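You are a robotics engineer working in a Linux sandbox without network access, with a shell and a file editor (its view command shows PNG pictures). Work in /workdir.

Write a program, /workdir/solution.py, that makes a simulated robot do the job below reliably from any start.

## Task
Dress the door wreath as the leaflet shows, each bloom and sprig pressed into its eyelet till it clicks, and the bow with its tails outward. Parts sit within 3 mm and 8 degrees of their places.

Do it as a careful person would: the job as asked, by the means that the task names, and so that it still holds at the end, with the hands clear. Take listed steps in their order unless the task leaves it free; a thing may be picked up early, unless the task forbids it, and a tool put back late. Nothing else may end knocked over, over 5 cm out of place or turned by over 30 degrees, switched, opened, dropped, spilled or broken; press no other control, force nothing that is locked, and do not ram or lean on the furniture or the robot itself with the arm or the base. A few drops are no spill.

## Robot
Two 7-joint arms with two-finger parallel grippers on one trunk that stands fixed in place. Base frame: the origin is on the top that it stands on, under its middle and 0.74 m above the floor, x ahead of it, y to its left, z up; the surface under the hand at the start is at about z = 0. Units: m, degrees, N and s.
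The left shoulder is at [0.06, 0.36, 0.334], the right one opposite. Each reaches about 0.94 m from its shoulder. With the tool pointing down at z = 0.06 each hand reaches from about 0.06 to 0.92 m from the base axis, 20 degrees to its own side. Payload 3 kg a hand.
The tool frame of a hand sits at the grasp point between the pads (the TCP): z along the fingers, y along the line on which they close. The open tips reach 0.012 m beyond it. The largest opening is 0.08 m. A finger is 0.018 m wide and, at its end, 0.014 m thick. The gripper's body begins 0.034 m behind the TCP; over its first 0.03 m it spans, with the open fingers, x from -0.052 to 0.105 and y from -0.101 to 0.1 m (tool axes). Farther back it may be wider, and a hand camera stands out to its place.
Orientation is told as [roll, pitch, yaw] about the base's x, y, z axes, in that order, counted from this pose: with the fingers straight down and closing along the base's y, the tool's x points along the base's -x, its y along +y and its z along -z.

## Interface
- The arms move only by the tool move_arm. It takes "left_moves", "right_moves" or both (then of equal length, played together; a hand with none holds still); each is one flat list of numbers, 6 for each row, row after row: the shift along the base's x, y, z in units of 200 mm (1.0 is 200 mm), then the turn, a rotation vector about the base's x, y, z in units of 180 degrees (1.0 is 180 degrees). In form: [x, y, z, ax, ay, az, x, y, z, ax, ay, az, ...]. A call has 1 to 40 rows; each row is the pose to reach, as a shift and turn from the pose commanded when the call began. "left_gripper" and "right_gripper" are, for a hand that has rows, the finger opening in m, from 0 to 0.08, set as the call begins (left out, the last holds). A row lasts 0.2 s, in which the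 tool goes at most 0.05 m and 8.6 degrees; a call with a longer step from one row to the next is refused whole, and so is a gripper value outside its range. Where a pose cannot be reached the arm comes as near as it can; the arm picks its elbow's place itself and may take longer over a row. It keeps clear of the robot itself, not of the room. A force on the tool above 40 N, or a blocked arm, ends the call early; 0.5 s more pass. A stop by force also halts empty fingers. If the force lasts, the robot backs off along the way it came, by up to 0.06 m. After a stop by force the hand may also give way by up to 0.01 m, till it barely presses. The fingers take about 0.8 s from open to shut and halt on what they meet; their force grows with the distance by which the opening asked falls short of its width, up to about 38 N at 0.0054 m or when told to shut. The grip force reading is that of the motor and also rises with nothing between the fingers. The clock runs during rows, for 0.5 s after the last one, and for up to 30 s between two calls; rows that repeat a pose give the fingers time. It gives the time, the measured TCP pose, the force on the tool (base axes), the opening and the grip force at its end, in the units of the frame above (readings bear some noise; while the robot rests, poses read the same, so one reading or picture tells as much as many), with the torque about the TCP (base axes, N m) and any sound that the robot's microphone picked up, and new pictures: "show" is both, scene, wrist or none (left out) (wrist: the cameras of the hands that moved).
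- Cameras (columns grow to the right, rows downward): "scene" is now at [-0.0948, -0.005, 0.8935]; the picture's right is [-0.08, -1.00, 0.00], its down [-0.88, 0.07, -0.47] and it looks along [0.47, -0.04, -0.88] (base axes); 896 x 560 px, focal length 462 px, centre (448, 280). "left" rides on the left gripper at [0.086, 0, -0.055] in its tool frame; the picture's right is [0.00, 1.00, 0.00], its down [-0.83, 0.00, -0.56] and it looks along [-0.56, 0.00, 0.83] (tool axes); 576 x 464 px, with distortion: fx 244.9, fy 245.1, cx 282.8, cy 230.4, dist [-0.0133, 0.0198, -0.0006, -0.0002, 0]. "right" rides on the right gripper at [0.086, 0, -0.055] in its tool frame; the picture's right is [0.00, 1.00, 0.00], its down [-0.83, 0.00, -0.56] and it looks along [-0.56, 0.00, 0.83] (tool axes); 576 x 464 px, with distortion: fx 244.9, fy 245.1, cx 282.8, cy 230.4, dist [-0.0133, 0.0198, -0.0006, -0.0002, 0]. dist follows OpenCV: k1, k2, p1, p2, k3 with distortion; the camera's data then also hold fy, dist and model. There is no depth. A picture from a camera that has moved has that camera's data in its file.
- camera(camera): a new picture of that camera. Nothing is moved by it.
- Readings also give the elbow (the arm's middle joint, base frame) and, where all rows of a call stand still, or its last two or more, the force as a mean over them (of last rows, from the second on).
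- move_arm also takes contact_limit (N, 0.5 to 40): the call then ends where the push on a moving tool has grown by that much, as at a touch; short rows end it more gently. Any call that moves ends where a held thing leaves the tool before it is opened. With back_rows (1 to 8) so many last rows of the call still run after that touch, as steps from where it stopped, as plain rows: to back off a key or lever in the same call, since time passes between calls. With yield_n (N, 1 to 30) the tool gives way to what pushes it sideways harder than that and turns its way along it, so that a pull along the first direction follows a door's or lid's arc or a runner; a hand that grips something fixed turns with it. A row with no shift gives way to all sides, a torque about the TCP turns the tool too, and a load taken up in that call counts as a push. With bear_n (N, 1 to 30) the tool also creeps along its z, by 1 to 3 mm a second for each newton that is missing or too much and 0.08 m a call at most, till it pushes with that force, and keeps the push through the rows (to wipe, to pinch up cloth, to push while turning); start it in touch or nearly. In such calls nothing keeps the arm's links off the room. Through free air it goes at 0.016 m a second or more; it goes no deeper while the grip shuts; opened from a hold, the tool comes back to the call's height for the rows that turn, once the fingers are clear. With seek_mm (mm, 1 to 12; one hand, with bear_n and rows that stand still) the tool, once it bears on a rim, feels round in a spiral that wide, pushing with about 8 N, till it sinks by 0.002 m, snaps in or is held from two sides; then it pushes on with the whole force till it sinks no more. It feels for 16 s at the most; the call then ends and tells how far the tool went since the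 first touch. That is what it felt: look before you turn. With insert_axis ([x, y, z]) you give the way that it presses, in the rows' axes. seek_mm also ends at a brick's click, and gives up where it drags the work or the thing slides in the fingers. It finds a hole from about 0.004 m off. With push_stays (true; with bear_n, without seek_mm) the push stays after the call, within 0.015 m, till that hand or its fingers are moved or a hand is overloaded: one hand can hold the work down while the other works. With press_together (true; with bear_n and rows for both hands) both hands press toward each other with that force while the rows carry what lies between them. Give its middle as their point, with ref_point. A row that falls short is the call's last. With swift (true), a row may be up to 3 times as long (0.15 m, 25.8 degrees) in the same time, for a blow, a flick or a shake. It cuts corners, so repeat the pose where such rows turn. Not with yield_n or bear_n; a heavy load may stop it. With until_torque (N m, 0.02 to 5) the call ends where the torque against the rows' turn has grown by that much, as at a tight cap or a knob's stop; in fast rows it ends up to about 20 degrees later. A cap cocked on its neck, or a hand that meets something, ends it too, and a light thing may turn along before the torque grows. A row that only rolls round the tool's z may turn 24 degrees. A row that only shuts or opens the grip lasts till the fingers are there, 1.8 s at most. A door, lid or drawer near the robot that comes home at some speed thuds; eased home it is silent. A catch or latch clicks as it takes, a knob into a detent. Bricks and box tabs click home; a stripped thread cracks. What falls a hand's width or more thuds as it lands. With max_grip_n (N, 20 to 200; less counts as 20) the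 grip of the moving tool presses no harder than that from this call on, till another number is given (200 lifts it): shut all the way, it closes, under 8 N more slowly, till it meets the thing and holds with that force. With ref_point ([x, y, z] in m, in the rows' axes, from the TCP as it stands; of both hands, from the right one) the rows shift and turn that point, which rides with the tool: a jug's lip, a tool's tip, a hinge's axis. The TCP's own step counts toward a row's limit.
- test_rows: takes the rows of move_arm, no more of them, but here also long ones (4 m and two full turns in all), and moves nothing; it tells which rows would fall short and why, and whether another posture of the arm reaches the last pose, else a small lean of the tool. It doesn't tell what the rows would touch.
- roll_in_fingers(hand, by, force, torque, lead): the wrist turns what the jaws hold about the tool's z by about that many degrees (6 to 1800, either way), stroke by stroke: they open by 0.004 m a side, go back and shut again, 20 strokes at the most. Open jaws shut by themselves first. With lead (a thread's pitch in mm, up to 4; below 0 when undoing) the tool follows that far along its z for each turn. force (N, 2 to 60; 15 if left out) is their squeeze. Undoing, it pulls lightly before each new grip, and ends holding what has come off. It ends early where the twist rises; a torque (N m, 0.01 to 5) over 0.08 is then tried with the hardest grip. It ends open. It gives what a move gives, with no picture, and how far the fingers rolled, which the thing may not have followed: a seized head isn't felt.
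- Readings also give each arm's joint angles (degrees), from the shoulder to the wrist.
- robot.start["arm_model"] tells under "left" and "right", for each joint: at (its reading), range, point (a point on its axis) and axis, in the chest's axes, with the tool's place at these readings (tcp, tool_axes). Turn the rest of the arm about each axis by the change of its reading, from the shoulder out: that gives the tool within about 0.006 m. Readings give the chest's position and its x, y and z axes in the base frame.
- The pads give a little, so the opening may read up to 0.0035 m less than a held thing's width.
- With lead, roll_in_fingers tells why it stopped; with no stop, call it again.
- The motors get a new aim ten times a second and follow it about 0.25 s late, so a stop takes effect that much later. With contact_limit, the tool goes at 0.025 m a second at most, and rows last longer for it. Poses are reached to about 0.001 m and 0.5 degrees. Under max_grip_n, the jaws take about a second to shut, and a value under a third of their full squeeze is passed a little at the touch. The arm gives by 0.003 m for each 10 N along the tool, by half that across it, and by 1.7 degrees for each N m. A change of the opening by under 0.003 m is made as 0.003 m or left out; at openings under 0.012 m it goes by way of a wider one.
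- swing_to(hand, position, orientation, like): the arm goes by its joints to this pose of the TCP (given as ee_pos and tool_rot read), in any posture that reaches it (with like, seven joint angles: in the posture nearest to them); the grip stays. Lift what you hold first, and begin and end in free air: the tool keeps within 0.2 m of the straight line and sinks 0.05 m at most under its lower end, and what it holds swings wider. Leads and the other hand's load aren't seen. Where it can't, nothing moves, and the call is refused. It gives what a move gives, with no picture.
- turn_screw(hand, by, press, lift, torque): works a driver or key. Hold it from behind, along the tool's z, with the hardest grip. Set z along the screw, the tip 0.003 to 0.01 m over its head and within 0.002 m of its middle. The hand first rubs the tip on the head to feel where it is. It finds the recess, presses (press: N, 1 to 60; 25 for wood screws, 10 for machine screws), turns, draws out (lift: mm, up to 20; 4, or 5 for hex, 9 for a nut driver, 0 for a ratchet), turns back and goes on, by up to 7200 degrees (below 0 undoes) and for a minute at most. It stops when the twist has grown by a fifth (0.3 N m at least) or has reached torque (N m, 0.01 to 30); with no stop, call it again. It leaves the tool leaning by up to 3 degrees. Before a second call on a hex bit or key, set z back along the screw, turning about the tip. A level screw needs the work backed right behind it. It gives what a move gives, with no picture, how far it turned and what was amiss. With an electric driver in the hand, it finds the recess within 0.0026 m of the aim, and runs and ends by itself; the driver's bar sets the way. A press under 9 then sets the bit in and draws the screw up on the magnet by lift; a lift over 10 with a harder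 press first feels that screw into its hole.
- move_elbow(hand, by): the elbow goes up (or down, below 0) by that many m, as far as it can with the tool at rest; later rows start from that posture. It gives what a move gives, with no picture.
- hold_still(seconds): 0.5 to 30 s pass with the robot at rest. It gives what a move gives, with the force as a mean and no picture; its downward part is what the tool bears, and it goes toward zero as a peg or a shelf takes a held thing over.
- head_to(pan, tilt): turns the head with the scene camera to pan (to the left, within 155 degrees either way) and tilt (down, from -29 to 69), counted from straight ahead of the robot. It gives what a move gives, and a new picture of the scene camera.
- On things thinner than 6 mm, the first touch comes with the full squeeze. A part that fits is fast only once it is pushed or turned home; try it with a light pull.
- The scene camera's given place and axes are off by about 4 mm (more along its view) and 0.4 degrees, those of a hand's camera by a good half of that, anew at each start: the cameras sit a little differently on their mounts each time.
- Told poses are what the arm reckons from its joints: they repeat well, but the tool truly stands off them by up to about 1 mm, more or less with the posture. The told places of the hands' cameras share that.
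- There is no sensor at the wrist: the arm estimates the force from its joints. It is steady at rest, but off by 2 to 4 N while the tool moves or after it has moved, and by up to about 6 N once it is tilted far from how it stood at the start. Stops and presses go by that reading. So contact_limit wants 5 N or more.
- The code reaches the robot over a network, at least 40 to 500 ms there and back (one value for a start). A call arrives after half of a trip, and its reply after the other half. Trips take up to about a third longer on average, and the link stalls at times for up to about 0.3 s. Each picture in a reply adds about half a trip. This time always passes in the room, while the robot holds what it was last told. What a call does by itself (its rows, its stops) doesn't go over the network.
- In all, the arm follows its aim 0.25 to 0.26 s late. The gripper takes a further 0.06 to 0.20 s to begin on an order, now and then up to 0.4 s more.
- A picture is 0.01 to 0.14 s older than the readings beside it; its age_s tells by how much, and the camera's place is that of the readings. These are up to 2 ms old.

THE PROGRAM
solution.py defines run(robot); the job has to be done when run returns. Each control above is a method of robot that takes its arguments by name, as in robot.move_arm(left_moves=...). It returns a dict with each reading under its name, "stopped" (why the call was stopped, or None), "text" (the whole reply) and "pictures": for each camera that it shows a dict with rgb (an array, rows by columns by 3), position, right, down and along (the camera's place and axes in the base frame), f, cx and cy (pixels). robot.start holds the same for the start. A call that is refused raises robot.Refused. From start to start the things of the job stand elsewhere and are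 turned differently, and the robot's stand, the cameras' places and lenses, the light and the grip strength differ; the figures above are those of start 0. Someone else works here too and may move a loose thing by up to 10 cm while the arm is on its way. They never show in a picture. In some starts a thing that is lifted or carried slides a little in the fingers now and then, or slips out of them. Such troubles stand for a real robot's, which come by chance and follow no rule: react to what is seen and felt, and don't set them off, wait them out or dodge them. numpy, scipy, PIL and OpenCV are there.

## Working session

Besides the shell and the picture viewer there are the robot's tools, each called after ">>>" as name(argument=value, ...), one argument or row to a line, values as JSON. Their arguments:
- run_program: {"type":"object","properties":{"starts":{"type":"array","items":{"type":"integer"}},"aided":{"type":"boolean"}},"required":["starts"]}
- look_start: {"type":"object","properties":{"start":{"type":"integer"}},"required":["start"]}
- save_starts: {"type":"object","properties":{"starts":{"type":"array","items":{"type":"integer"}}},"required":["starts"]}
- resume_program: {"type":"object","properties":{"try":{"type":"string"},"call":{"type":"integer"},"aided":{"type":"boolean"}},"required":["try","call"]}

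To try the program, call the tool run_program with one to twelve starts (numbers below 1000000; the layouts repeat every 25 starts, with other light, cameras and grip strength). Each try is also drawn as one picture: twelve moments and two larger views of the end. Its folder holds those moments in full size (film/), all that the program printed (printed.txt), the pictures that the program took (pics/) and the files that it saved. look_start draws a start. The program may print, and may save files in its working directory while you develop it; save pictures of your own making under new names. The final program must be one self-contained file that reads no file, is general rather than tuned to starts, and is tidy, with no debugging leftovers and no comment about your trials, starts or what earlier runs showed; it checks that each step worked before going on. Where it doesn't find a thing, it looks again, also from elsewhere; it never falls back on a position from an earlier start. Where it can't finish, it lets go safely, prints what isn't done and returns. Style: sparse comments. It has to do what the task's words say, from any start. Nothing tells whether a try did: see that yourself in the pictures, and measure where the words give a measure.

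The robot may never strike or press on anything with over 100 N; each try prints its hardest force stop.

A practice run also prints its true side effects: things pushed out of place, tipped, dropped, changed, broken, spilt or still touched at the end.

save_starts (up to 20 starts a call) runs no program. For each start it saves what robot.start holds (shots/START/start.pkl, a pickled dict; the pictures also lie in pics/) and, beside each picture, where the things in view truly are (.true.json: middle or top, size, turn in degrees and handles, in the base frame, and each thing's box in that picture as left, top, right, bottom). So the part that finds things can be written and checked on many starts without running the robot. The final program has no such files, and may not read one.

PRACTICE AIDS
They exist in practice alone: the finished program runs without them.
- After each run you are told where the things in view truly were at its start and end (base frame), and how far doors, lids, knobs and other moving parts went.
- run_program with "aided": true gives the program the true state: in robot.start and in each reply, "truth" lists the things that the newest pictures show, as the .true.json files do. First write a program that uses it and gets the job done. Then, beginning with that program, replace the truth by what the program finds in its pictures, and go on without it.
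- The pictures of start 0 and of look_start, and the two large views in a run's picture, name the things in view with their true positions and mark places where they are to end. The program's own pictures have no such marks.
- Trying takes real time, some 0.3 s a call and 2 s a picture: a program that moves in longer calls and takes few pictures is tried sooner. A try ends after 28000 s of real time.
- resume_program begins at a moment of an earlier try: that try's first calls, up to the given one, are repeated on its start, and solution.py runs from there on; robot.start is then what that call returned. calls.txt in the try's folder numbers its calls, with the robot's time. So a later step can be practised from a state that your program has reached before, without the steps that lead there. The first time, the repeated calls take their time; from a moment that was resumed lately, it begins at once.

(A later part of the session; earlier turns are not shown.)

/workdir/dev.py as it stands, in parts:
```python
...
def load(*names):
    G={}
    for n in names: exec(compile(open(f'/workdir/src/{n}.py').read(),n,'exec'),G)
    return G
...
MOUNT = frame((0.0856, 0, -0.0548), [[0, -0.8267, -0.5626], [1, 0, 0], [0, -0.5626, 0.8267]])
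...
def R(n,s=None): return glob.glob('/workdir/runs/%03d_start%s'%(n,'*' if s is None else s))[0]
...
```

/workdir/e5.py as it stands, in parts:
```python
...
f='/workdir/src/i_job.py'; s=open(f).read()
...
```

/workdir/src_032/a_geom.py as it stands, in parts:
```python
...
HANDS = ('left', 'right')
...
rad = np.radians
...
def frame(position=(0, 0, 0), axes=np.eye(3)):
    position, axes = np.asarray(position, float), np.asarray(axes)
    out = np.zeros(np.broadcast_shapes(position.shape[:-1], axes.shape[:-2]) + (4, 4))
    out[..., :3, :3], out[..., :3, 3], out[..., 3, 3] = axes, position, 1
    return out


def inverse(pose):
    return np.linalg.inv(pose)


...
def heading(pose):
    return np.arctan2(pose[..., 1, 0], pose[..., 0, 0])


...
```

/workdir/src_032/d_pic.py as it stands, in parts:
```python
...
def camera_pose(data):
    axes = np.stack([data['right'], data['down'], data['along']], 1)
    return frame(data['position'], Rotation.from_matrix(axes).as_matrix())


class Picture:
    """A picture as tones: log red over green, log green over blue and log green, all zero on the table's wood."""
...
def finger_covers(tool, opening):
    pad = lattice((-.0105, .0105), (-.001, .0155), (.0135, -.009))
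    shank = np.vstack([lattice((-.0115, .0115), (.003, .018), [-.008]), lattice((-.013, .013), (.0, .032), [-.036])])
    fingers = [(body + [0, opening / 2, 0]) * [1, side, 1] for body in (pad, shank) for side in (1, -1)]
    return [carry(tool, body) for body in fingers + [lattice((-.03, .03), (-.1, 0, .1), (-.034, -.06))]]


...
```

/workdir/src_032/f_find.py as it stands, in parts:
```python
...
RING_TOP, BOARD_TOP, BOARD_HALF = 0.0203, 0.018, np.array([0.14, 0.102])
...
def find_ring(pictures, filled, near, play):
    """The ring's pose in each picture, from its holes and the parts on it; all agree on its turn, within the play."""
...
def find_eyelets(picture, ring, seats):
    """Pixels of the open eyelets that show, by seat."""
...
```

View /workdir/v/a.png

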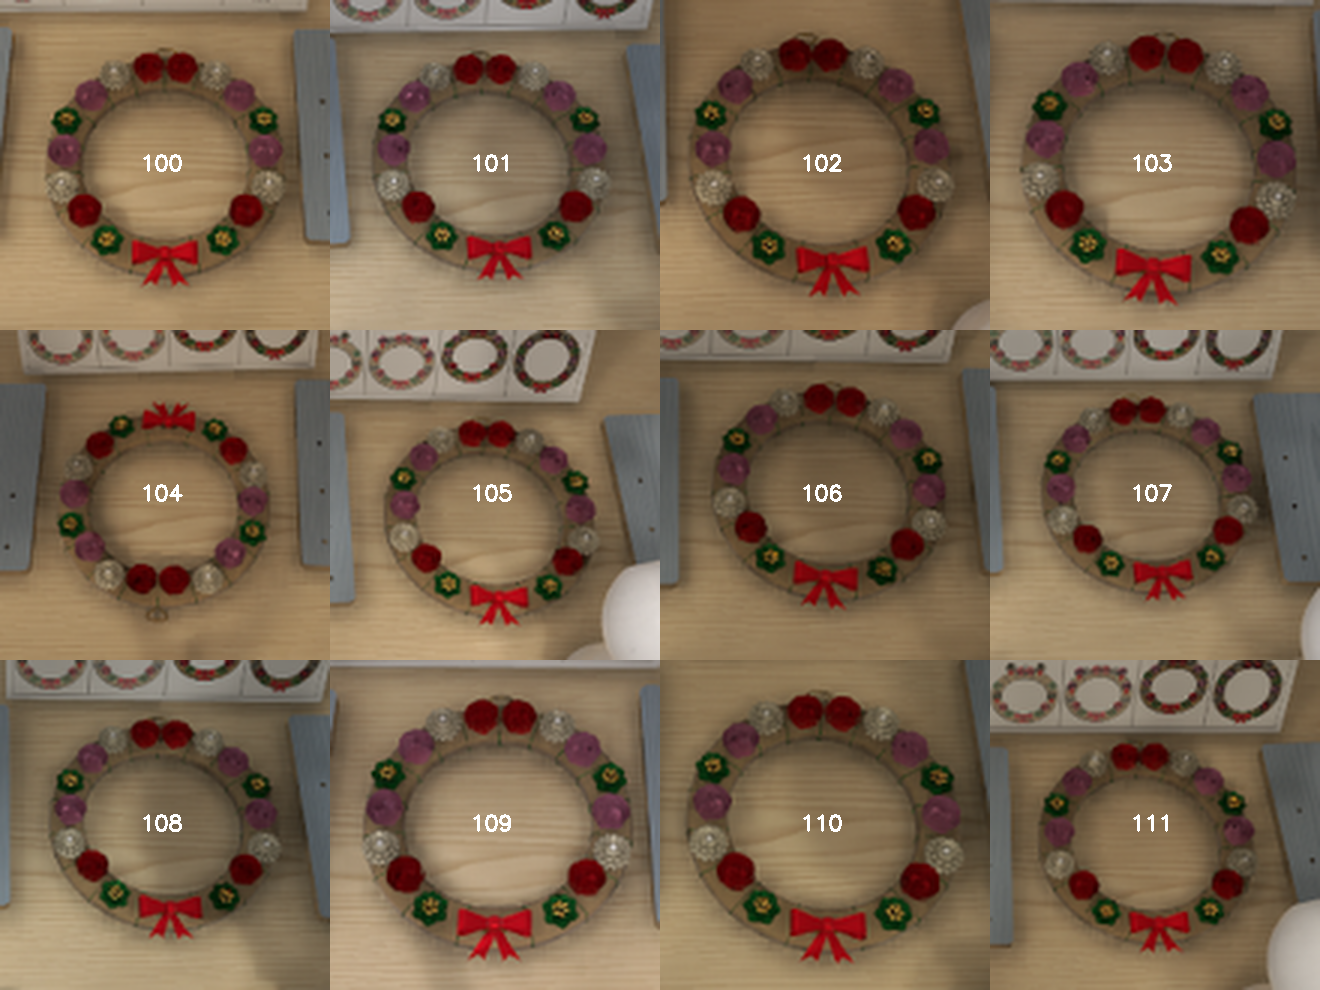

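>>> run_program(
  starts=[112,113,114,115,116,117,118,119,120,121,122,123],
  aided=false,
)

```text
start 112: the program ran to its end; ended at 765 s after 408 calls; force stops 0; side effects: none; picture: runs/034_start112/film.png
truly, at the start (base frame, m): wreath ring middle [0.354, 0.03, 0.01], turned -88.0 degrees; leaf sprig middle [0.342, 0.372, 0.025], turned -93.0 degrees; wreath rose middle [0.268, -0.179, 0.027], turned -92.0 degrees; pompom flower middle [0.334, -0.326, 0.025], turned -92.0 degrees; wreath rose middle [0.263, 0.232, 0.027], turned -93.0 degrees; leaf sprig middle [0.41, 0.296, 0.025], turned -93.0 degrees; wreath rose middle [0.337, -0.254, 0.027], turned -92.0 degrees; pompom flower middle [0.267, 0.304, 0.025], turned -93.0 degrees; wreath rose middle [0.414, 0.368, 0.027], turned -93.0 degrees; leaf sprig middle [0.34, -0.182, 0.025], turned -92.0 degrees; wreath rose middle [0.27, 0.376, 0.027], turned -93.0 degrees; pompom flower middle [0.335, 0.228, 0.025], turned -93.0 degrees; wreath rose middle [0.262, -0.323, 0.027], turned -92.0 degrees; leaf sprig middle [0.409, -0.257, 0.025], turned -92.0 degrees; wreath rose middle [0.339, 0.3, 0.027], turned -93.0 degrees; pompom flower middle [0.184, -0.228, 0.019], turned -63.0 degrees
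truly, at the end (base frame, m): wreath ring middle [0.361, 0.036, 0.01], turned -89.0 degrees; leaf sprig middle [0.396, -0.077, 0.027], turned -114.0 degrees; wreath rose middle [0.464, 0.019, 0.029], turned -121.0 degrees; pompom flower middle [0.458, -0.022, 0.027], turned -71.0 degrees; wreath rose middle [0.427, -0.049, 0.029], turned -50.0 degrees; leaf sprig middle [0.245, 0.097, 0.027], turned 179.0 degrees; wreath rose middle [0.35, 0.15, 0.029], turned -163.0 degrees; pompom flower middle [0.308, 0.151, 0.027], turned -68.0 degrees; wreath rose middle [0.281, -0.054, 0.029], turned -172.0 degrees; leaf sprig middle [0.248, -0.029, 0.027], turned 168.0 degrees; wreath rose middle [0.463, 0.058, 0.029], turned -171.0 degrees; pompom flower middle [0.456, 0.099, 0.027], turned 122.0 degrees; wreath rose middle [0.355, -0.078, 0.029], turned -117.0 degrees; leaf sprig middle [0.391, 0.151, 0.027], turned -76.0 degrees; wreath rose middle [0.423, 0.124, 0.029], turned 150.0 degrees; pompom flower middle [0.313, -0.08, 0.027], turned -168.0 degrees

start 113: the program ran to its end; ended at 1081 s after 571 calls; force stops 0; side effects: none; picture: runs/034_start113/film.png
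truly, at the start (base frame, m): wreath ring middle [0.355, 0.122, 0.01], turned -88.0 degrees; wreath rose middle [0.257, -0.078, 0.027], turned -90.0 degrees; pompom flower middle [0.329, -0.222, 0.025], turned -90.0 degrees; wreath rose middle [0.259, 0.333, 0.027], turned -91.0 degrees; leaf sprig middle [0.405, 0.402, 0.025], turned -91.0 degrees; wreath rose middle [0.329, -0.15, 0.027], turned -90.0 degrees; pompom flower middle [0.261, 0.405, 0.025], turned -91.0 degrees; wreath rose middle [0.407, 0.474, 0.027], turned -91.0 degrees; leaf sprig middle [0.329, -0.078, 0.025], turned -90.0 degrees; pompom flower middle [0.331, 0.331, 0.025], turned -91.0 degrees; wreath rose middle [0.167, -0.124, 0.021], turned 100.0 degrees; leaf sprig middle [0.401, -0.15, 0.025], turned -90.0 degrees; wreath rose middle [0.333, 0.403, 0.027], turned -91.0 degrees; pompom flower middle [0.181, -0.223, 0.019], turned 124.0 degrees; wreath rose middle [0.401, -0.078, 0.027], turned -90.0 degrees; wreath bow middle [0.467, 0.4, 0.021], turned -91.0 degrees
truly, at the end (base frame, m): wreath ring middle [0.356, 0.126, 0.01], turned -88.0 degrees; leaf sprig middle [0.394, 0.013, 0.027], turned -161.0 degrees; wreath rose middle [0.272, 0.211, 0.029], turned -70.0 degrees; pompom flower middle [0.311, 0.008, 0.027], turned 25.0 degrees; wreath rose middle [0.344, 0.239, 0.029], turned -122.0 degrees; leaf sprig middle [0.24, 0.184, 0.027], turned 148.0 degrees; wreath rose middle [0.417, 0.215, 0.029], turned -54.0 degrees; pompom flower middle [0.455, 0.069, 0.027], turned -20.0 degrees; wreath rose middle [0.278, 0.034, 0.029], turned 128.0 degrees; leaf sprig middle [0.385, 0.241, 0.027], turned 51.0 degrees; wreath rose middle [0.458, 0.149, 0.029], turned 111.0 degrees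; pompom flower middle [0.302, 0.239, 0.027], turned 135.0 degrees; wreath rose middle [0.424, 0.041, 0.029], turned -144.0 degrees; leaf sprig middle [0.245, 0.058, 0.027], turned -114.0 degrees; wreath rose middle [0.352, 0.011, 0.029], turned -54.0 degrees; pompom flower middle [0.45, 0.19, 0.027], turned -179.0 degrees
Setback: the right arm was stopped on its way
Setback: no hand gets a look at the pompom

start 114: the program ran to its end; ended at 715 s after 409 calls; force stops 0; side effects: none; picture: runs/034_start114/film.png
truly, at the start (base frame, m): wreath ring middle [0.365, -0.085, 0.01], turned -92.0 degrees; leaf sprig middle [0.336, 0.323, 0.013], turned -18.0 degrees; wreath rose middle [0.268, -0.284, 0.027], turned -90.0 degrees; pompom flower middle [0.34, -0.428, 0.025], turned -90.0 degrees; wreath rose middle [0.257, 0.128, 0.027], turned -90.0 degrees; leaf sprig middle [0.401, 0.2, 0.025], turned -90.0 degrees; wreath rose middle [0.34, -0.356, 0.027], turned -90.0 degrees; pompom flower middle [0.257, 0.2, 0.025], turned -90.0 degrees; wreath rose middle [0.401, 0.272, 0.027], turned -90.0 degrees; leaf sprig middle [0.34, -0.284, 0.025], turned -90.0 degrees; wreath rose middle [0.11, 0.198, 0.021], turned -76.0 degrees; pompom flower middle [0.329, 0.128, 0.025], turned -90.0 degrees; wreath rose middle [0.268, -0.428, 0.027], turned -90.0 degrees; leaf sprig middle [0.412, -0.356, 0.025], turned -90.0 degrees; wreath rose middle [0.329, 0.2, 0.027], turned -90.0 degrees; pompom flower middle [0.176, -0.304, 0.019], turned 62.0 degrees
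truly, at the end (base frame, m): wreath ring middle [0.36, -0.09, 0.01], turned -90.0 degrees; leaf sprig middle [0.394, 0.024, 0.027], turned 6.0 degrees; wreath rose middle [0.278, -0.178, 0.029], turned 6.0 degrees; pompom flower middle [0.456, -0.151, 0.027], turned -126.0 degrees; wreath rose middle [0.424, -0.177, 0.029], turned -32.0 degrees; leaf sprig middle [0.392, -0.204, 0.027], turned 129.0 degrees; wreath rose middle [0.425, -0.003, 0.029], turned 7.0 degrees; pompom flower middle [0.311, 0.026, 0.027], turned -46.0 degrees; wreath rose middle [0.279, -0.001, 0.029], turned -73.0 degrees; leaf sprig middle [0.247, -0.026, 0.027], turned -68.0 degrees; wreath rose middle [0.463, -0.11, 0.029], turned -95.0 degrees; pompom flower middle [0.309, -0.205, 0.027], turned -134.0 degrees; wreath rose middle [0.351, -0.204, 0.029], turned -161.0 degrees; leaf sprig middle [0.246, -0.152, 0.027], turned -44.0 degrees; wreath rose middle [0.353, 0.024, 0.029], turned -141.0 degrees; pompom flower middle [0.457, -0.03, 0.027], turned 111.0 degrees

start 115: the program ran to its end; ended at 367 s after 140 calls; force stops 0; side effects: none; picture: runs/034_start115/film.png
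truly, at the start (base frame, m): wreath ring middle [0.342, 0.112, 0.01], turned 90.0 degrees; leaf sprig middle [0.329, 0.472, 0.025], turned -90.0 degrees; wreath rose middle [0.266, -0.082, 0.027], turned -92.0 degrees; pompom flower middle [0.333, -0.229, 0.025], turned -92.0 degrees; wreath rose middle [0.257, 0.328, 0.027], turned -90.0 degrees; leaf sprig middle [0.401, 0.4, 0.025], turned -90.0 degrees; wreath rose middle [0.336, -0.157, 0.027], turned -92.0 degrees; wreath rose middle [0.401, 0.472, 0.027], turned -90.0 degrees; leaf sprig middle [0.338, -0.085, 0.025], turned -92.0 degrees; wreath rose middle [0.257, 0.472, 0.027], turned -90.0 degrees; pompom flower middle [0.329, 0.328, 0.025], turned -90.0 degrees; wreath rose middle [0.168, -0.191, 0.021], turned -106.0 degrees; leaf sprig middle [0.408, -0.16, 0.025], turned -92.0 degrees; wreath rose middle [0.329, 0.4, 0.027], turned -90.0 degrees; pompom flower middle [0.189, -0.106, 0.019], turned -178.0 degrees; wreath rose middle [0.41, -0.088, 0.027], turned -92.0 degrees
truly, at the end (base frame, m): wreath ring middle [0.342, 0.112, 0.01], turned 90.0 degrees; leaf sprig middle [0.329, 0.472, 0.025], turned -90.0 degrees; wreath rose middle [0.266, -0.082, 0.027], turned -92.0 degrees; pompom flower middle [0.333, -0.229, 0.025], turned -92.0 degrees; wreath rose middle [0.257, 0.328, 0.027], turned -90.0 degrees; leaf sprig middle [0.401, 0.4, 0.025], turned -90.0 degrees; wreath rose middle [0.336, -0.157, 0.027], turned -92.0 degrees; pompom flower middle [0.177, 0.425, 0.019], turned 60.0 degrees; wreath rose middle [0.401, 0.472, 0.027], turned -90.0 degrees; leaf sprig middle [0.338, -0.085, 0.025], turned -92.0 degrees; wreath rose middle [0.257, 0.472, 0.027], turned -90.0 degrees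; pompom flower middle [0.329, 0.328, 0.025], turned -90.0 degrees; wreath rose middle [0.168, -0.191, 0.021], turned -106.0 degrees; leaf sprig middle [0.408, -0.16, 0.025], turned -92.0 degrees; wreath rose middle [0.329, 0.4, 0.027], turned -90.0 degrees; pompom flower middle [0.189, -0.106, 0.019], turned -178.0 degrees
Setback: the ring does not show clearly
Setback: the ring does not show clearly
Setback: the ring does not show clearly
Setback: the ring does not show clearly
Setback: the ring does not show clearly
Stopped: 5 attempts in a row failed
Not done: 1 x bow
Not done: 4 x sprig
Not done: 4 x red rose
Not done: 4 x pompom
Not done: 4 x pink rose

start 116: the program ran to its end; ended at 890 s after 477 calls; force stops 0; side effects: none; picture: runs/034_start116/film.png
truly, at the start (base frame, m): wreath ring middle [0.366, -0.075, 0.01], turned -89.0 degrees; leaf sprig middle [0.331, 0.264, 0.025], turned -87.0 degrees; wreath rose middle [0.265, -0.274, 0.027], turned -93.0 degrees; pompom flower middle [0.329, -0.422, 0.025], turned -93.0 degrees; wreath rose middle [0.266, 0.117, 0.027], turned -87.0 degrees; leaf sprig middle [0.523, 0.278, 0.013], turned -60.0 degrees; wreath rose middle [0.333, -0.35, 0.027], turned -93.0 degrees; pompom flower middle [0.078, 0.163, 0.019], turned -62.0 degrees; wreath rose middle [0.403, 0.267, 0.027], turned -87.0 degrees; leaf sprig middle [0.337, -0.278, 0.025], turned -93.0 degrees; wreath rose middle [0.156, 0.228, 0.021], turned -113.0 degrees; pompom flower middle [0.338, 0.12, 0.025], turned -87.0 degrees; wreath rose middle [0.257, -0.418, 0.027], turned -93.0 degrees; leaf sprig middle [0.405, -0.354, 0.025], turned -93.0 degrees; wreath rose middle [0.334, 0.192, 0.027], turned -87.0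 degrees; wreath rose middle [0.409, -0.282, 0.027], turned -93.0 degrees
truly, at the end (base frame, m): wreath ring middle [0.366, -0.078, 0.01], turned -90.0 degrees; leaf sprig middle [0.398, 0.037, 0.027], turned -111.0 degrees; wreath rose middle [0.285, -0.167, 0.029], turned -19.0 degrees; pompom flower middle [0.317, -0.193, 0.027], turned -109.0 degrees; wreath rose middle [0.358, -0.192, 0.029], turned -56.0 degrees; leaf sprig middle [0.4, -0.192, 0.027], turned 164.0 degrees; wreath rose middle [0.43, 0.01, 0.029], turned -114.0 degrees; pompom flower middle [0.315, 0.037, 0.027], turned 33.0 degrees; wreath rose middle [0.469, -0.057, 0.029], turned -130.0 degrees; leaf sprig middle [0.252, -0.141, 0.027], turned -164.0 degrees; wreath rose middle [0.469, -0.097, 0.029], turned 177.0 degrees; pompom flower middle [0.462, -0.016, 0.027], turned 127.0 degrees; wreath rose middle [0.357, 0.036, 0.029], turned 160.0 degrees; leaf sprig middle [0.252, -0.016, 0.027], turned -99.0 degrees; wreath rose middle [0.431, -0.164, 0.029], turned -107.0 degrees; pompom flower middle [0.463, -0.138, 0.027], turned -11.0 degrees
Setback: the right arm was stopped on its way

start 117: the program ran to its end; ended at 777 s after 434 calls; force stops 0; side effects: none; picture: runs/034_start117/film.png
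truly, at the start (base frame, m): wreath ring middle [0.359, 0.027, 0.01], turned -86.0 degrees; leaf sprig middle [0.345, 0.474, 0.018], turned 71.0 degrees; wreath rose middle [0.257, -0.178, 0.027], turned -90.0 degrees; pompom flower middle [0.329, -0.322, 0.025], turned -90.0 degrees; wreath rose middle [0.272, 0.227, 0.027], turned -86.0 degrees; leaf sprig middle [0.411, 0.308, 0.025], turned -86.0 degrees; wreath rose middle [0.329, -0.25, 0.027], turned -90.0 degrees; pompom flower middle [0.267, 0.299, 0.025], turned -86.0 degrees; wreath rose middle [0.406, 0.38, 0.027], turned -86.0 degrees; leaf sprig middle [0.329, -0.178, 0.025], turned -90.0 degrees; wreath rose middle [0.166, 0.292, 0.021], turned -74.0 degrees; pompom flower middle [0.344, 0.231, 0.025], turned -86.0 degrees; wreath rose middle [0.173, -0.221, 0.021], turned 103.0 degrees; leaf sprig middle [0.401, -0.25, 0.025], turned -90.0 degrees; wreath rose middle [0.339, 0.303, 0.027], turned -86.0 degrees; pompom flower middle [0.257, -0.25, 0.025], turned -90.0 degrees
truly, at the end (base frame, m): wreath ring middle [0.359, 0.027, 0.01], turned -86.0 degrees; leaf sprig middle [0.385, 0.143, 0.027], turned -140.0 degrees; wreath rose middle [0.284, -0.067, 0.029], turned 27.0 degrees; pompom flower middle [0.46, -0.027, 0.027], turned 4.0 degrees; wreath rose middle [0.343, 0.14, 0.029], turned -19.0 degrees; leaf sprig middle [0.4, -0.085, 0.027], turned 121.0 degrees; wreath rose middle [0.418, 0.118, 0.029], turned -167.0 degrees; pompom flower middle [0.302, 0.139, 0.027], turned 140.0 degrees; wreath rose middle [0.463, 0.015, 0.029], turned -32.0 degrees; leaf sprig middle [0.25, -0.043, 0.027], turned -155.0 degrees; wreath rose middle [0.461, 0.054, 0.029], turned -160.0 degrees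; pompom flower middle [0.318, -0.091, 0.027], turned 168.0 degrees; wreath rose middle [0.43, -0.055, 0.029], turned 122.0 degrees; leaf sprig middle [0.241, 0.082, 0.027], turned -98.0 degrees; wreath rose middle [0.359, -0.087, 0.029], turned -81.0 degrees; pompom flower middle [0.452, 0.095, 0.027], turned -153.0 degrees

start 118: the program ran to its end; ended at 1011 s after 562 calls; force stops 0; side effects: none; picture: runs/034_start118/film.png
truly, at the start (base frame, m): wreath ring middle [0.33, 0.027, 0.01], turned -85.0 degrees; leaf sprig middle [0.329, 0.372, 0.025], turned -90.0 degrees; wreath rose middle [0.257, -0.178, 0.027], turned -90.0 degrees; pompom flower middle [0.329, -0.322, 0.025], turned -90.0 degrees; wreath rose middle [0.257, 0.228, 0.027], turned -90.0 degrees; leaf sprig middle [0.401, 0.3, 0.025], turned -90.0 degrees; wreath rose middle [0.329, -0.25, 0.027], turned -90.0 degrees; pompom flower middle [0.257, 0.3, 0.025], turned -90.0 degrees; wreath rose middle [0.401, 0.372, 0.027], turned -90.0 degrees; leaf sprig middle [0.329, -0.178, 0.025], turned -90.0 degrees; wreath rose middle [0.175, 0.325, 0.021], turned -134.0 degrees; pompom flower middle [0.329, 0.228, 0.025], turned -90.0 degrees; wreath rose middle [0.167, -0.273, 0.021], turned -88.0 degrees; leaf sprig middle [0.404, -0.37, 0.013], turned 165.0 degrees; wreath rose middle [0.329, 0.3, 0.027], turned -90.0 degrees; pompom flower middle [0.19, -0.199, 0.019], turned 27.0 degrees
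truly, at the end (base frame, m): wreath ring middle [0.333, 0.009, 0.01], turned -90.0 degrees; leaf sprig middle [0.367, -0.105, 0.027], turned -144.0 degrees; wreath rose middle [0.436, -0.01, 0.029], turned 26.0 degrees; pompom flower middle [0.43, 0.07, 0.027], turned -144.0 degrees; wreath rose middle [0.325, 0.123, 0.029], turned -45.0 degrees; leaf sprig middle [0.219, 0.071, 0.027], turned -104.0 degrees; wreath rose middle [0.398, 0.096, 0.029], turned 2.0 degrees; pompom flower middle [0.43, -0.051, 0.027], turned 179.0 degrees; wreath rose middle [0.252, 0.097, 0.029], turned -102.0 degrees; leaf sprig middle [0.22, -0.054, 0.027], turned -98.0 degrees; wreath rose middle [0.436, 0.029, 0.029], turned 121.0 degrees; pompom flower middle [0.283, 0.124, 0.027], turned -66.0 degrees; wreath rose middle [0.326, -0.105, 0.029], turned -135.0 degrees; leaf sprig middle [0.366, 0.123, 0.027], turned -86.0 degrees; wreath rose middle [0.398, -0.078, 0.029], turned -45.0 degrees; pompom flower middle [0.284, -0.106, 0.027], turned -65.0 degrees
Setback: the sprig is not in the fingers
Setback: the red rose is not where it was seen
Setback: the ring is not where it was

start 119: the program ran to its end; ended at 1010 s after 464 calls; force stops 0; side effects: none; picture: runs/034_start119/film.png
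truly, at the start (base frame, m): wreath ring middle [0.362, 0.03, 0.01], turned -92.0 degrees; leaf sprig middle [0.299, 0.469, 0.018], turned -167.0 degrees; wreath rose middle [0.257, -0.178, 0.027], turned -90.0 degrees; pompom flower middle [0.329, -0.322, 0.025], turned -90.0 degrees; wreath rose middle [0.257, 0.228, 0.027], turned -90.0 degrees; leaf sprig middle [0.401, 0.3, 0.025], turned -90.0 degrees; wreath rose middle [0.329, -0.25, 0.027], turned -90.0 degrees; pompom flower middle [0.157, 0.252, 0.019], turned 9.0 degrees; wreath rose middle [0.401, 0.372, 0.027], turned -90.0 degrees; leaf sprig middle [0.329, -0.178, 0.025], turned -90.0 degrees; wreath rose middle [0.084, 0.189, 0.021], turned -128.0 degrees; pompom flower middle [0.329, 0.228, 0.025], turned -90.0 degrees; wreath rose middle [0.257, -0.322, 0.027], turned -90.0 degrees; leaf sprig middle [0.401, -0.25, 0.025], turned -90.0 degrees; wreath rose middle [0.329, 0.3, 0.027], turned -90.0 degrees; pompom flower middle [0.172, -0.277, 0.019], turned 172.0 degrees
truly, at the end (base frame, m): wreath ring middle [0.356, 0.028, 0.01], turned -91.0 degrees; leaf sprig middle [0.392, 0.142, 0.027], turned 108.0 degrees; wreath rose middle [0.277, 0.119, 0.029], turned 26.0 degrees; pompom flower middle [0.309, 0.145, 0.027], turned -91.0 degrees; wreath rose middle [0.345, -0.085, 0.029], turned -60.0 degrees; leaf sprig middle [0.241, -0.032, 0.027], turned -39.0 degrees; wreath rose middle [0.422, 0.114, 0.029], turned -103.0 degrees; pompom flower middle [0.454, 0.087, 0.027], turned 21.0 degrees; wreath rose middle [0.273, -0.058, 0.029], turned -94.0 degrees; leaf sprig middle [0.243, 0.094, 0.027], turned -60.0 degrees; wreath rose middle [0.458, 0.006, 0.029], turned -9.0 degrees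; pompom flower middle [0.304, -0.086, 0.027], turned -87.0 degrees; wreath rose middle [0.418, -0.06, 0.029], turned -104.0 degrees; leaf sprig middle [0.387, -0.087, 0.027], turned -87.0 degrees; wreath rose middle [0.35, 0.143, 0.029], turned -140.0 degrees; pompom flower middle [0.451, -0.034, 0.027], turned 45.0 degrees

start 120: the program ran to its end; ended at 1006 s after 477 calls; force stops 0; side effects: none; picture: runs/034_start120/film.png
truly, at the start (base frame, m): wreath ring middle [0.371, 0.134, 0.01], turned -90.0 degrees; leaf sprig middle [0.32, 0.568, 0.018], turned 42.0 degrees; wreath rose middle [0.257, -0.078, 0.027], turned -90.0 degrees; pompom flower middle [0.329, -0.222, 0.025], turned -90.0 degrees; wreath rose middle [0.262, 0.323, 0.027], turned -89.0 degrees; leaf sprig middle [0.406, 0.397, 0.025], turned -89.0 degrees; wreath rose middle [0.329, -0.15, 0.027], turned -90.0 degrees; pompom flower middle [0.262, 0.395, 0.025], turned -89.0 degrees; wreath rose middle [0.405, 0.469, 0.027], turned -89.0 degrees; leaf sprig middle [0.329, -0.078, 0.025], turned -90.0 degrees; pompom flower middle [0.334, 0.324, 0.025], turned -89.0 degrees; wreath rose middle [0.257, -0.222, 0.027], turned -90.0 degrees; leaf sprig middle [0.401, -0.15, 0.025], turned -90.0 degrees; wreath rose middle [0.334, 0.396, 0.027], turned -89.0 degrees; pompom flower middle [0.183, -0.126, 0.019], turned -84.0 degrees; wreath rose middle [0.401, -0.078, 0.027], turned -90.0 degrees
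truly, at the end (base frame, m): wreath ring middle [0.373, 0.134, 0.01], turned -90.0 degrees; leaf sprig middle [0.407, 0.02, 0.027], turned 19.0 degrees; wreath rose middle [0.291, 0.222, 0.029], turned -52.0 degrees; pompom flower middle [0.469, 0.195, 0.027], turned -63.0 degrees; wreath rose middle [0.438, 0.048, 0.029], turned 143.0 degrees; leaf sprig middle [0.26, 0.07, 0.027], turned -162.0 degrees; wreath rose middle [0.437, 0.221, 0.029], turned 180.0 degrees; pompom flower middle [0.323, 0.249, 0.027], turned 158.0 degrees; wreath rose middle [0.293, 0.045, 0.029], turned 94.0 degrees; leaf sprig middle [0.406, 0.248, 0.027], turned 18.0 degrees; wreath rose middle [0.476, 0.154, 0.029], turned -49.0 degrees; pompom flower middle [0.47, 0.074, 0.027], turned -63.0 degrees; wreath rose middle [0.366, 0.02, 0.029], turned -98.0 degrees; leaf sprig middle [0.259, 0.196, 0.027], turned 24.0 degrees; wreath rose middle [0.364, 0.248, 0.029], turned -155.0 degrees; pompom flower middle [0.324, 0.018, 0.027], turned -131.0 degrees
Setback: the pompom is not in the fingers

start 121: the program ran to its end; ended at 962 s after 459 calls; force stops 0; side effects: none; picture: runs/034_start121/film.png
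truly, at the start (base frame, m): wreath ring middle [0.308, -0.226, 0.01], turned -89.0 degrees; leaf sprig middle [0.281, 0.155, 0.025], turned -158.0 degrees; pompom flower middle [0.279, -0.581, 0.025], turned -92.0 degrees; wreath rose middle [0.207, -0.022, 0.027], turned -90.0 degrees; leaf sprig middle [0.476, 0.144, 0.013], turned -59.0 degrees; wreath rose middle [0.282, -0.509, 0.027], turned -92.0 degrees; pompom flower middle [0.109, 0.018, 0.019], turned -122.0 degrees; wreath rose middle [0.351, 0.122, 0.027], turned -90.0 degrees; leaf sprig middle [0.285, -0.437, 0.025], turned -92.0 degrees; wreath rose middle [0.207, 0.122, 0.027], turned -90.0 degrees; pompom flower middle [0.279, -0.022, 0.025], turned -90.0 degrees; leaf sprig middle [0.354, -0.512, 0.025], turned -92.0 degrees; wreath rose middle [0.279, 0.05, 0.027], turned -90.0 degrees; wreath rose middle [0.357, -0.44, 0.027], turned -92.0 degrees; wreath bow middle [0.413, 0.05, 0.021], turned -90.0 degrees; door wreath leaflet middle [0.577, -0.29, 0.133], turned -89.0 degrees
truly, at the end (base frame, m): wreath ring middle [0.31, -0.228, 0.01], turned -89.0 degrees; leaf sprig middle [0.341, -0.113, 0.027], turned 99.0 degrees; wreath rose middle [0.231, -0.318, 0.029], turned -155.0 degrees; pompom flower middle [0.405, -0.165, 0.027], turned 58.0 degrees; wreath rose middle [0.304, -0.342, 0.029], turned -106.0 degrees; leaf sprig middle [0.346, -0.342, 0.027], turned -152.0 degrees; wreath rose middle [0.376, -0.313, 0.029], turned 95.0 degrees; pompom flower middle [0.258, -0.114, 0.027], turned -112.0 degrees; wreath rose middle [0.227, -0.141, 0.029], turned -86.0 degrees; leaf sprig middle [0.198, -0.293, 0.027], turned -128.0 degrees; wreath rose middle [0.413, -0.245, 0.029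], turned 172.0 degrees; pompom flower middle [0.408, -0.286, 0.027], turned 129.0 degrees; wreath rose middle [0.372, -0.14, 0.029], turned 157.0 degrees; leaf sprig middle [0.195, -0.168, 0.027], turned -8.0 degrees; wreath rose middle [0.299, -0.114, 0.029], turned -131.0 degrees; pompom flower middle [0.263, -0.344, 0.027], turned -66.0 degrees

start 122: the program ran to its end; ended at 871 s after 423 calls; force stops 0; side effects: none; picture: runs/034_start122/film.png
truly, at the start (base frame, m): wreath ring middle [0.355, 0.121, 0.01], turned -88.0 degrees; leaf sprig middle [0.329, 0.472, 0.025], turned -90.0 degrees; wreath rose middle [0.255, -0.089, 0.027], turned -87.0 degrees; pompom flower middle [0.334, -0.23, 0.025], turned -87.0 degrees; wreath rose middle [0.257, 0.328, 0.027], turned -90.0 degrees; leaf sprig middle [0.401, 0.4, 0.025], turned -90.0 degrees; wreath rose middle [0.331, -0.158, 0.027], turned -87.0 degrees; wreath rose middle [0.401, 0.472, 0.027], turned -90.0 degrees; leaf sprig middle [0.327, -0.086, 0.025], turned -87.0 degrees; wreath rose middle [0.257, 0.472, 0.027], turned -90.0 degrees; pompom flower middle [0.329, 0.328, 0.025], turned -90.0 degrees; wreath rose middle [0.174, -0.136, 0.021], turned -119.0 degrees; leaf sprig middle [0.402, -0.154, 0.025], turned -87.0 degrees; wreath rose middle [0.329, 0.4, 0.027], turned -90.0 degrees; pompom flower middle [0.259, -0.161, 0.025], turned -87.0 degrees; wreath rose middle [0.399, -0.082, 0.027], turned -87.0 degrees
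truly, at the end (base frame, m): wreath ring middle [0.355, 0.123, 0.01], turned -89.0 degrees; leaf sprig middle [0.391, 0.009, 0.027], turned -90.0 degrees; wreath rose middle [0.272, 0.209, 0.029], turned -53.0 degrees; pompom flower middle [0.453, 0.065, 0.027], turned -42.0 degrees; wreath rose middle [0.345, 0.237, 0.029], turned -84.0 degrees; leaf sprig middle [0.243, 0.058, 0.027], turned -122.0 degrees; wreath rose middle [0.418, 0.211, 0.029], turned -73.0 degrees; pompom flower middle [0.45, 0.186, 0.027], turned 76.0 degrees; wreath rose middle [0.458, 0.145, 0.029], turned -145.0 degrees; leaf sprig middle [0.24, 0.183, 0.027], turned -29.0 degrees; wreath rose middle [0.276, 0.033, 0.029], turned -52.0 degrees; pompom flower middle [0.303, 0.237, 0.027], turned -141.0 degrees; wreath rose middle [0.422, 0.038, 0.029], turned -78.0 degrees; leaf sprig middle [0.386, 0.238, 0.027], turned -54.0 degrees; wreath rose middle [0.35, 0.009, 0.029], turned -59.0 degrees; pompom flower middle [0.308, 0.007, 0.027], turned -68.0 degrees

start 123: the program ran to its end; ended at 765 s after 416 calls; force stops 0; side effects: none; picture: runs/034_start123/film.png
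truly, at the start (base frame, m): wreath ring middle [0.358, -0.079, 0.01], turned 3.0 degrees; leaf sprig middle [0.34, 0.322, 0.013], turned 68.0 degrees; wreath rose middle [0.268, -0.287, 0.027], turned -89.0 degrees; pompom flower middle [0.343, -0.43, 0.025], turned -89.0 degrees; wreath rose middle [0.257, 0.128, 0.027], turned -90.0 degrees; leaf sprig middle [0.401, 0.2, 0.025], turned -90.0 degrees; wreath rose middle [0.341, -0.358, 0.027], turned -89.0 degrees; pompom flower middle [0.117, 0.208, 0.019], turned 118.0 degrees; wreath rose middle [0.401, 0.272, 0.027], turned -90.0 degrees; leaf sprig middle [0.34, -0.286, 0.025], turned -89.0 degrees; wreath rose middle [0.257, 0.272, 0.027], turned -90.0 degrees; pompom flower middle [0.329, 0.128, 0.025], turned -90.0 degrees; wreath rose middle [0.271, -0.431, 0.027], turned -89.0 degrees; leaf sprig middle [0.413, -0.356, 0.025], turned -89.0 degrees; wreath rose middle [0.329, 0.2, 0.027], turned -90.0 degrees; pompom flower middle [0.171, -0.311, 0.019], turned -155.0 degrees
truly, at the end (base frame, m): wreath ring middle [0.36, -0.084, 0.01], turned 3.0 degrees; leaf sprig middle [0.472, -0.044, 0.027], turned -76.0 degrees; wreath rose middle [0.276, -0.17, 0.029], turned 29.0 degrees; pompom flower middle [0.248, -0.14, 0.027], turned 111.0 degrees; wreath rose middle [0.246, -0.099, 0.029], turned 7.0 degrees; leaf sprig middle [0.429, -0.194, 0.027], turned -69.0 degrees; wreath rose middle [0.442, -0.014, 0.029], turned -66.0 degrees; pompom flower middle [0.293, 0.009, 0.027], turned -168.0 degrees; wreath rose middle [0.373, 0.02, 0.029], turned -65.0 degrees; leaf sprig middle [0.304, -0.201, 0.027], turned 151.0 degrees; wreath rose middle [0.334, 0.018, 0.029], turned -84.0 degrees;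 pompom flower middle [0.478, -0.126, 0.027], turned -121.0 degrees; wreath rose middle [0.269, -0.025, 0.029], turned -138.0 degrees; leaf sprig middle [0.244, -0.058, 0.027], turned -29.0 degrees; wreath rose middle [0.474, -0.085, 0.029], turned 142.0 degrees; pompom flower middle [0.414, 0.016, 0.027], turned 134.0 degrees
```

```bash
cd /workdir; for s in 101 103 107; do echo "== $s"; grep -n -B7 head_to runs/033_start$s/calls.txt | tail -n +12 | cut -c1-120 | tr '\n' '|'; echo; done
```

```text
== 101
115-115 244.3 s move_arm|116-116 245.9 s move_arm|117-117 249.0 s swing_to|118:118 250.3 s head_to|--|272-272 550.0 s move_arm|273-273 551.0 s test_rows|274-274 552.4 s move_arm|275-275 555.5 s move_arm|276-276 556.4 s move_arm|277-277 558.4 s swing_to|278-278 560.5 s swing_to|279:279 561.8 s head_to|
== 103
133-133 253.4 s swing_to|134-134 255.1 s swing_to|135-135 257.6 s swing_to|136:136 258.7 s head_to|
== 107
113-113 269.1 s move_arm|114-114 270.7 s move_arm|115-115 273.8 s swing_to|116:116 275.2 s head_to|
```

```bash
cd /workdir && ls runs/034_start115/pics | grep png | head -24 | tr '\n' ' '; cat > t11.py <<'E'
import cv2,glob,numpy as np
fs=sorted(glob.glob('runs/034_start115/pics/*.png'))
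fs=[f for f in fs if 'scene' not in f][4:10]
print(fs)
ims=[cv2.resize(cv2.imread(f),(480,387)) for f in fs]
cv2.imwrite('v/a.png',np.vstack([np.hstack(ims[:3]),np.hstack(ims[3:])]))
E
python t11.py
```

```text
000_left.png 000_right.png 000_scene.png 001_scene.png 007_scene.png 008_left.png 008_right.png 011_left.png 013_left.png 017_left.png 022_right.png 025_right.png 028_right.png 034_scene.png 035_left.png 035_right.png 039_right.png 045_left.png 047_left.png 051_left.png 056_right.png 059_right.png 062_right.png 068_scene.png ['runs/034_start115/pics/011_left.png', 'runs/034_start115/pics/013_left.png', 'runs/034_start115/pics/017_left.png', 'runs/034_start115/pics/022_right.png', 'runs/034_start115/pics/025_right.png', 'runs/034_start115/pics/028_right.png']
```

View /workdir/v/a.png

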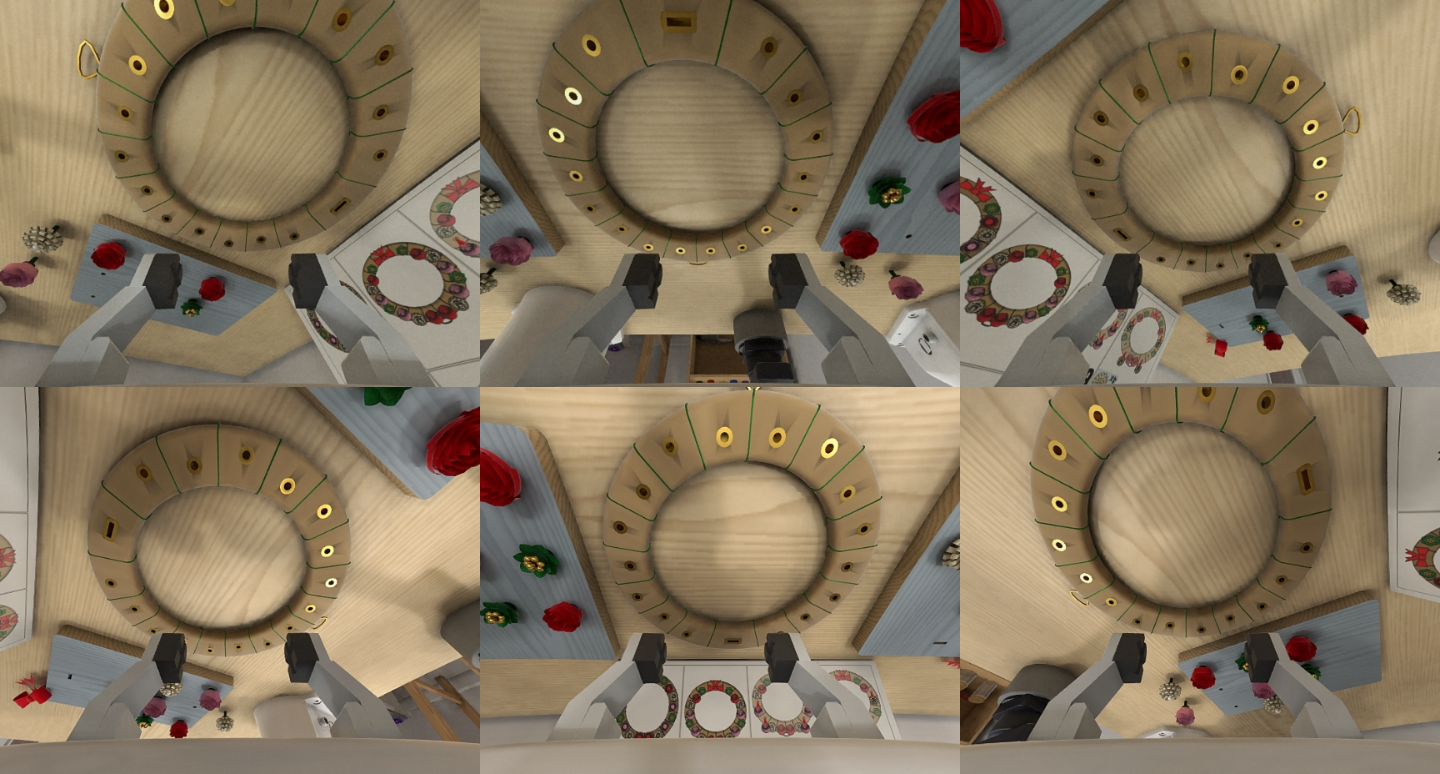

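>>> run_program(
  starts=[124],
  aided=false,
)

```text
start 124: the program ran to its end; ended at 1187 s after 553 calls; force stops 0; side effects: none; picture: runs/035_start124/film.png
truly, at the start (base frame, m): wreath ring middle [0.348, -0.181, 0.01], turned -91.0 degrees; leaf sprig middle [0.334, 0.269, 0.018], turned -12.0 degrees; wreath rose middle [0.257, -0.378, 0.027], turned -90.0 degrees; pompom flower middle [0.329, -0.522, 0.025], turned -90.0 degrees; wreath rose middle [0.257, 0.028, 0.027], turned -90.0 degrees; leaf sprig middle [0.401, 0.1, 0.025], turned -90.0 degrees; wreath rose middle [0.329, -0.45, 0.027], turned -90.0 degrees; pompom flower middle [0.091, 0.052, 0.019], turned 145.0 degrees; wreath rose middle [0.401, 0.172, 0.027], turned -90.0 degrees; leaf sprig middle [0.329, -0.378, 0.025], turned -90.0 degrees; wreath rose middle [0.166, 0.108, 0.021], turned -31.0 degrees; pompom flower middle [0.329, 0.028, 0.025], turned -90.0 degrees; leaf sprig middle [0.401, -0.45, 0.025], turned -90.0 degrees; wreath rose middle [0.329, 0.1, 0.027], turned -90.0 degrees; wreath rose middle [0.401, -0.378, 0.027], turned -90.0 degrees; wreath bow middle [0.463, 0.1, 0.021], turned -90.0 degrees
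truly, at the end (base frame, m): wreath ring middle [0.35, -0.183, 0.01], turned -91.0 degrees; leaf sprig middle [0.385, -0.07, 0.027], turned -57.0 degrees; wreath rose middle [0.268, -0.271, 0.029], turned -119.0 degrees; pompom flower middle [0.303, -0.067, 0.027], turned 35.0 degrees; wreath rose middle [0.344, -0.069, 0.029], turned -147.0 degrees; leaf sprig middle [0.237, -0.119, 0.027], turned 122.0 degrees; wreath rose middle [0.413, -0.271, 0.029], turned 22.0 degrees; pompom flower middle [0.448, -0.124, 0.027], turned 51.0 degrees; wreath rose middle [0.453, -0.205, 0.029], turned -98.0 degrees; leaf sprig middle [0.382, -0.298, 0.027], turned 156.0 degrees; wreath rose middle [0.454, -0.166, 0.029], turned -29.0 degrees; pompom flower middle [0.446, -0.246, 0.027], turned -166.0 degrees; wreath rose middle [0.416, -0.098, 0.029], turned 163.0 degrees; leaf sprig middle [0.235, -0.244, 0.027], turned 36.0 degrees; wreath rose middle [0.34, -0.297, 0.029], turned -14.0 degrees; pompom flower middle [0.299, -0.298, 0.027], turned -130.0 degrees
Setback: the right arm refused its way
Setback: the pompom is not in the fingers
Setback: the pompom is not in the fingers
```

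```bash
cd /workdir && cat > rp.py <<'E'
from dev import *
import json
def jpic(f,wood=None,width=.052):
    d=json.load(open(f[:-4]+'.json')); d['rgb']=cv2.imread(f)[...,::-1].copy()
    pose=camera_pose(d); cov=[] if 'scene' in f else finger_covers(pose@inverse(MOUNT),width)
    P=Picture(d,pose,cov,wood); P.rgb=d['rgb']; P.name=f; return P
def calviews(d):
    fs=sorted(glob.glob(d+'/pics/*.png')); i=[k for k,f in enumerate(fs) if 'scene' in f][2]
    wood={h:jpic([f for f in fs[i+1:i+3] if h in f][0]).wood for h in HANDS}
    return [jpic(f,wood['left' if 'left' in f else 'right']) for f in fs[i+3:i+9]], wood
E
cat > t11.py <<'E'
from rp import *
V,w=calviews(R(34,115)); print(w)
near=frame((.342,.112,0))
rings=find_ring(V,set(),near,np.pi)
print([(np.round(r[:2,3],4),round(np.degrees(heading(r)),1)) for r in rings])
print([sorted(find_eyelets(p,r,range(17))) for p,r in zip(V,rings)])
rings=find_ring(V,set(),near,rad(5))
print([(np.round(r[:2,3],4),round(np.degrees(heading(r)),1)) for r in rings])
print([sorted(find_eyelets(p,r,range(17))) for p,r in zip(V,rings)])
E
python t11.py; for s in 113 116; do cat runs/034_start$s/calls.txt | grep -n -B9 head_to | tail -n +14 | cut -d' ' -f1,2,4- | cut -c1-80| tr '\n' '|'; echo; done
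```

```text
{'left': array([0.1315, 0.2944, 4.8347], dtype=float32), 'right': array([0.1525, 0.2782, 4.8325], dtype=float32)}
[(array([0.3489, 0.1161]), np.float64(-0.4)), (array([0.3525, 0.1146]), np.float64(-0.4)), (array([0.3497, 0.1124]), np.float64(-0.2)), (array([0.3564, 0.1122]), np.float64(-0.6)), (array([0.3529, 0.1098]), np.float64(-0.9)), (array([0.3531, 0.1122]), np.float64(-0.7))]
[[1, 2, 3, 4, 5, 6, 7, 8, 10, 12, 14, 15, 16], [1, 2, 3, 4, 5, 6, 7, 8, 9, 10, 11, 12, 14, 15, 16], [1, 2, 3, 4, 5, 6, 8, 10, 11, 12, 13, 14, 15, 16], [1, 2, 3, 4, 6, 8, 9, 10, 11, 12, 13, 14, 16], [2, 3, 4, 5, 6, 7, 8, 9, 10, 11, 12, 13, 14, 15, 16], [1, 2, 4, 6, 7, 8, 9, 10, 11, 12, 13, 14, 15, 16]]
[(array([0.3489, 0.1161]), np.float64(-0.3)), (array([0.3523, 0.1148]), np.float64(-0.2)), (array([0.3499, 0.1124]), np.float64(-0.1)), (array([0.3566, 0.112 ]), np.float64(-0.7)), (array([0.3529, 0.1098]), np.float64(-0.9)), (array([0.3531, 0.1124]), np.float64(-0.8))]
[[1, 2, 3, 4, 5, 6, 7, 8, 10, 12, 14, 15, 16], [1, 2, 3, 4, 5, 6, 7, 8, 9, 10, 11, 12, 14, 15, 16], [1, 2, 3, 4, 5, 6, 8, 10, 11, 12, 13, 14, 15, 16], [1, 2, 3, 4, 6, 8, 9, 10, 11, 12, 13, 14, 16], [2, 3, 4, 5, 6, 7, 8, 9, 10, 11, 12, 13, 14, 15, 16], [1, 2, 4, 6, 7, 8, 9, 10, 11, 12, 13, 14, 15, 16]]
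177-177 382.0 swing_to|178-178 382.9 move_arm|179-179 384.4 move_arm|180-180 388.7 swing_to|181:181 389.9 head_to|--|376-376 750.0 move_arm|377-377 750.8 move_arm|378-378 752.1 move_arm|379-379 753.4 move_arm|380-380 754.9 move_arm|381-381 756.0 move_arm|382-382 757.0 move_arm|383-383 759.3 swing_to|384-384 761.2 swing_to|385:385 762.4 head_to|
310-310 604.1 move_arm|311-311 606.1 swing_to|312-312 608.1 swing_to|313:313 609.4 head_to|
```

```bash
cd /workdir && cat > t11.py <<'E'
from rp import *
d=R(34,115)
V,w=calviews(d)
for p in V:
    s=p.pose[:3,:3]@[0,-.07,1]; print(p.pose[:3,3]+s*(RING_TOP-p.pose[2,3])/s[2])
fs=sorted(glob.glob(d+'/pics/*.png'))
ims=[cv2.imread(f)[...,::-1] for f in fs if any(k in f for k in ('007_','008_'))]
sv('a',np.hstack([cv2.resize(i,(int(i.shape[1]*400/i.shape[0]),400)) for i in ims]))
E
python t11.py
```

```text
[0.3497 0.0874 0.0203]
[0.3507 0.0884 0.0203]
[0.3509 0.0869 0.0203]
[0.3524 0.0854 0.0203]
[0.3494 0.0866 0.0203]
[0.3529 0.0887 0.0203]
```

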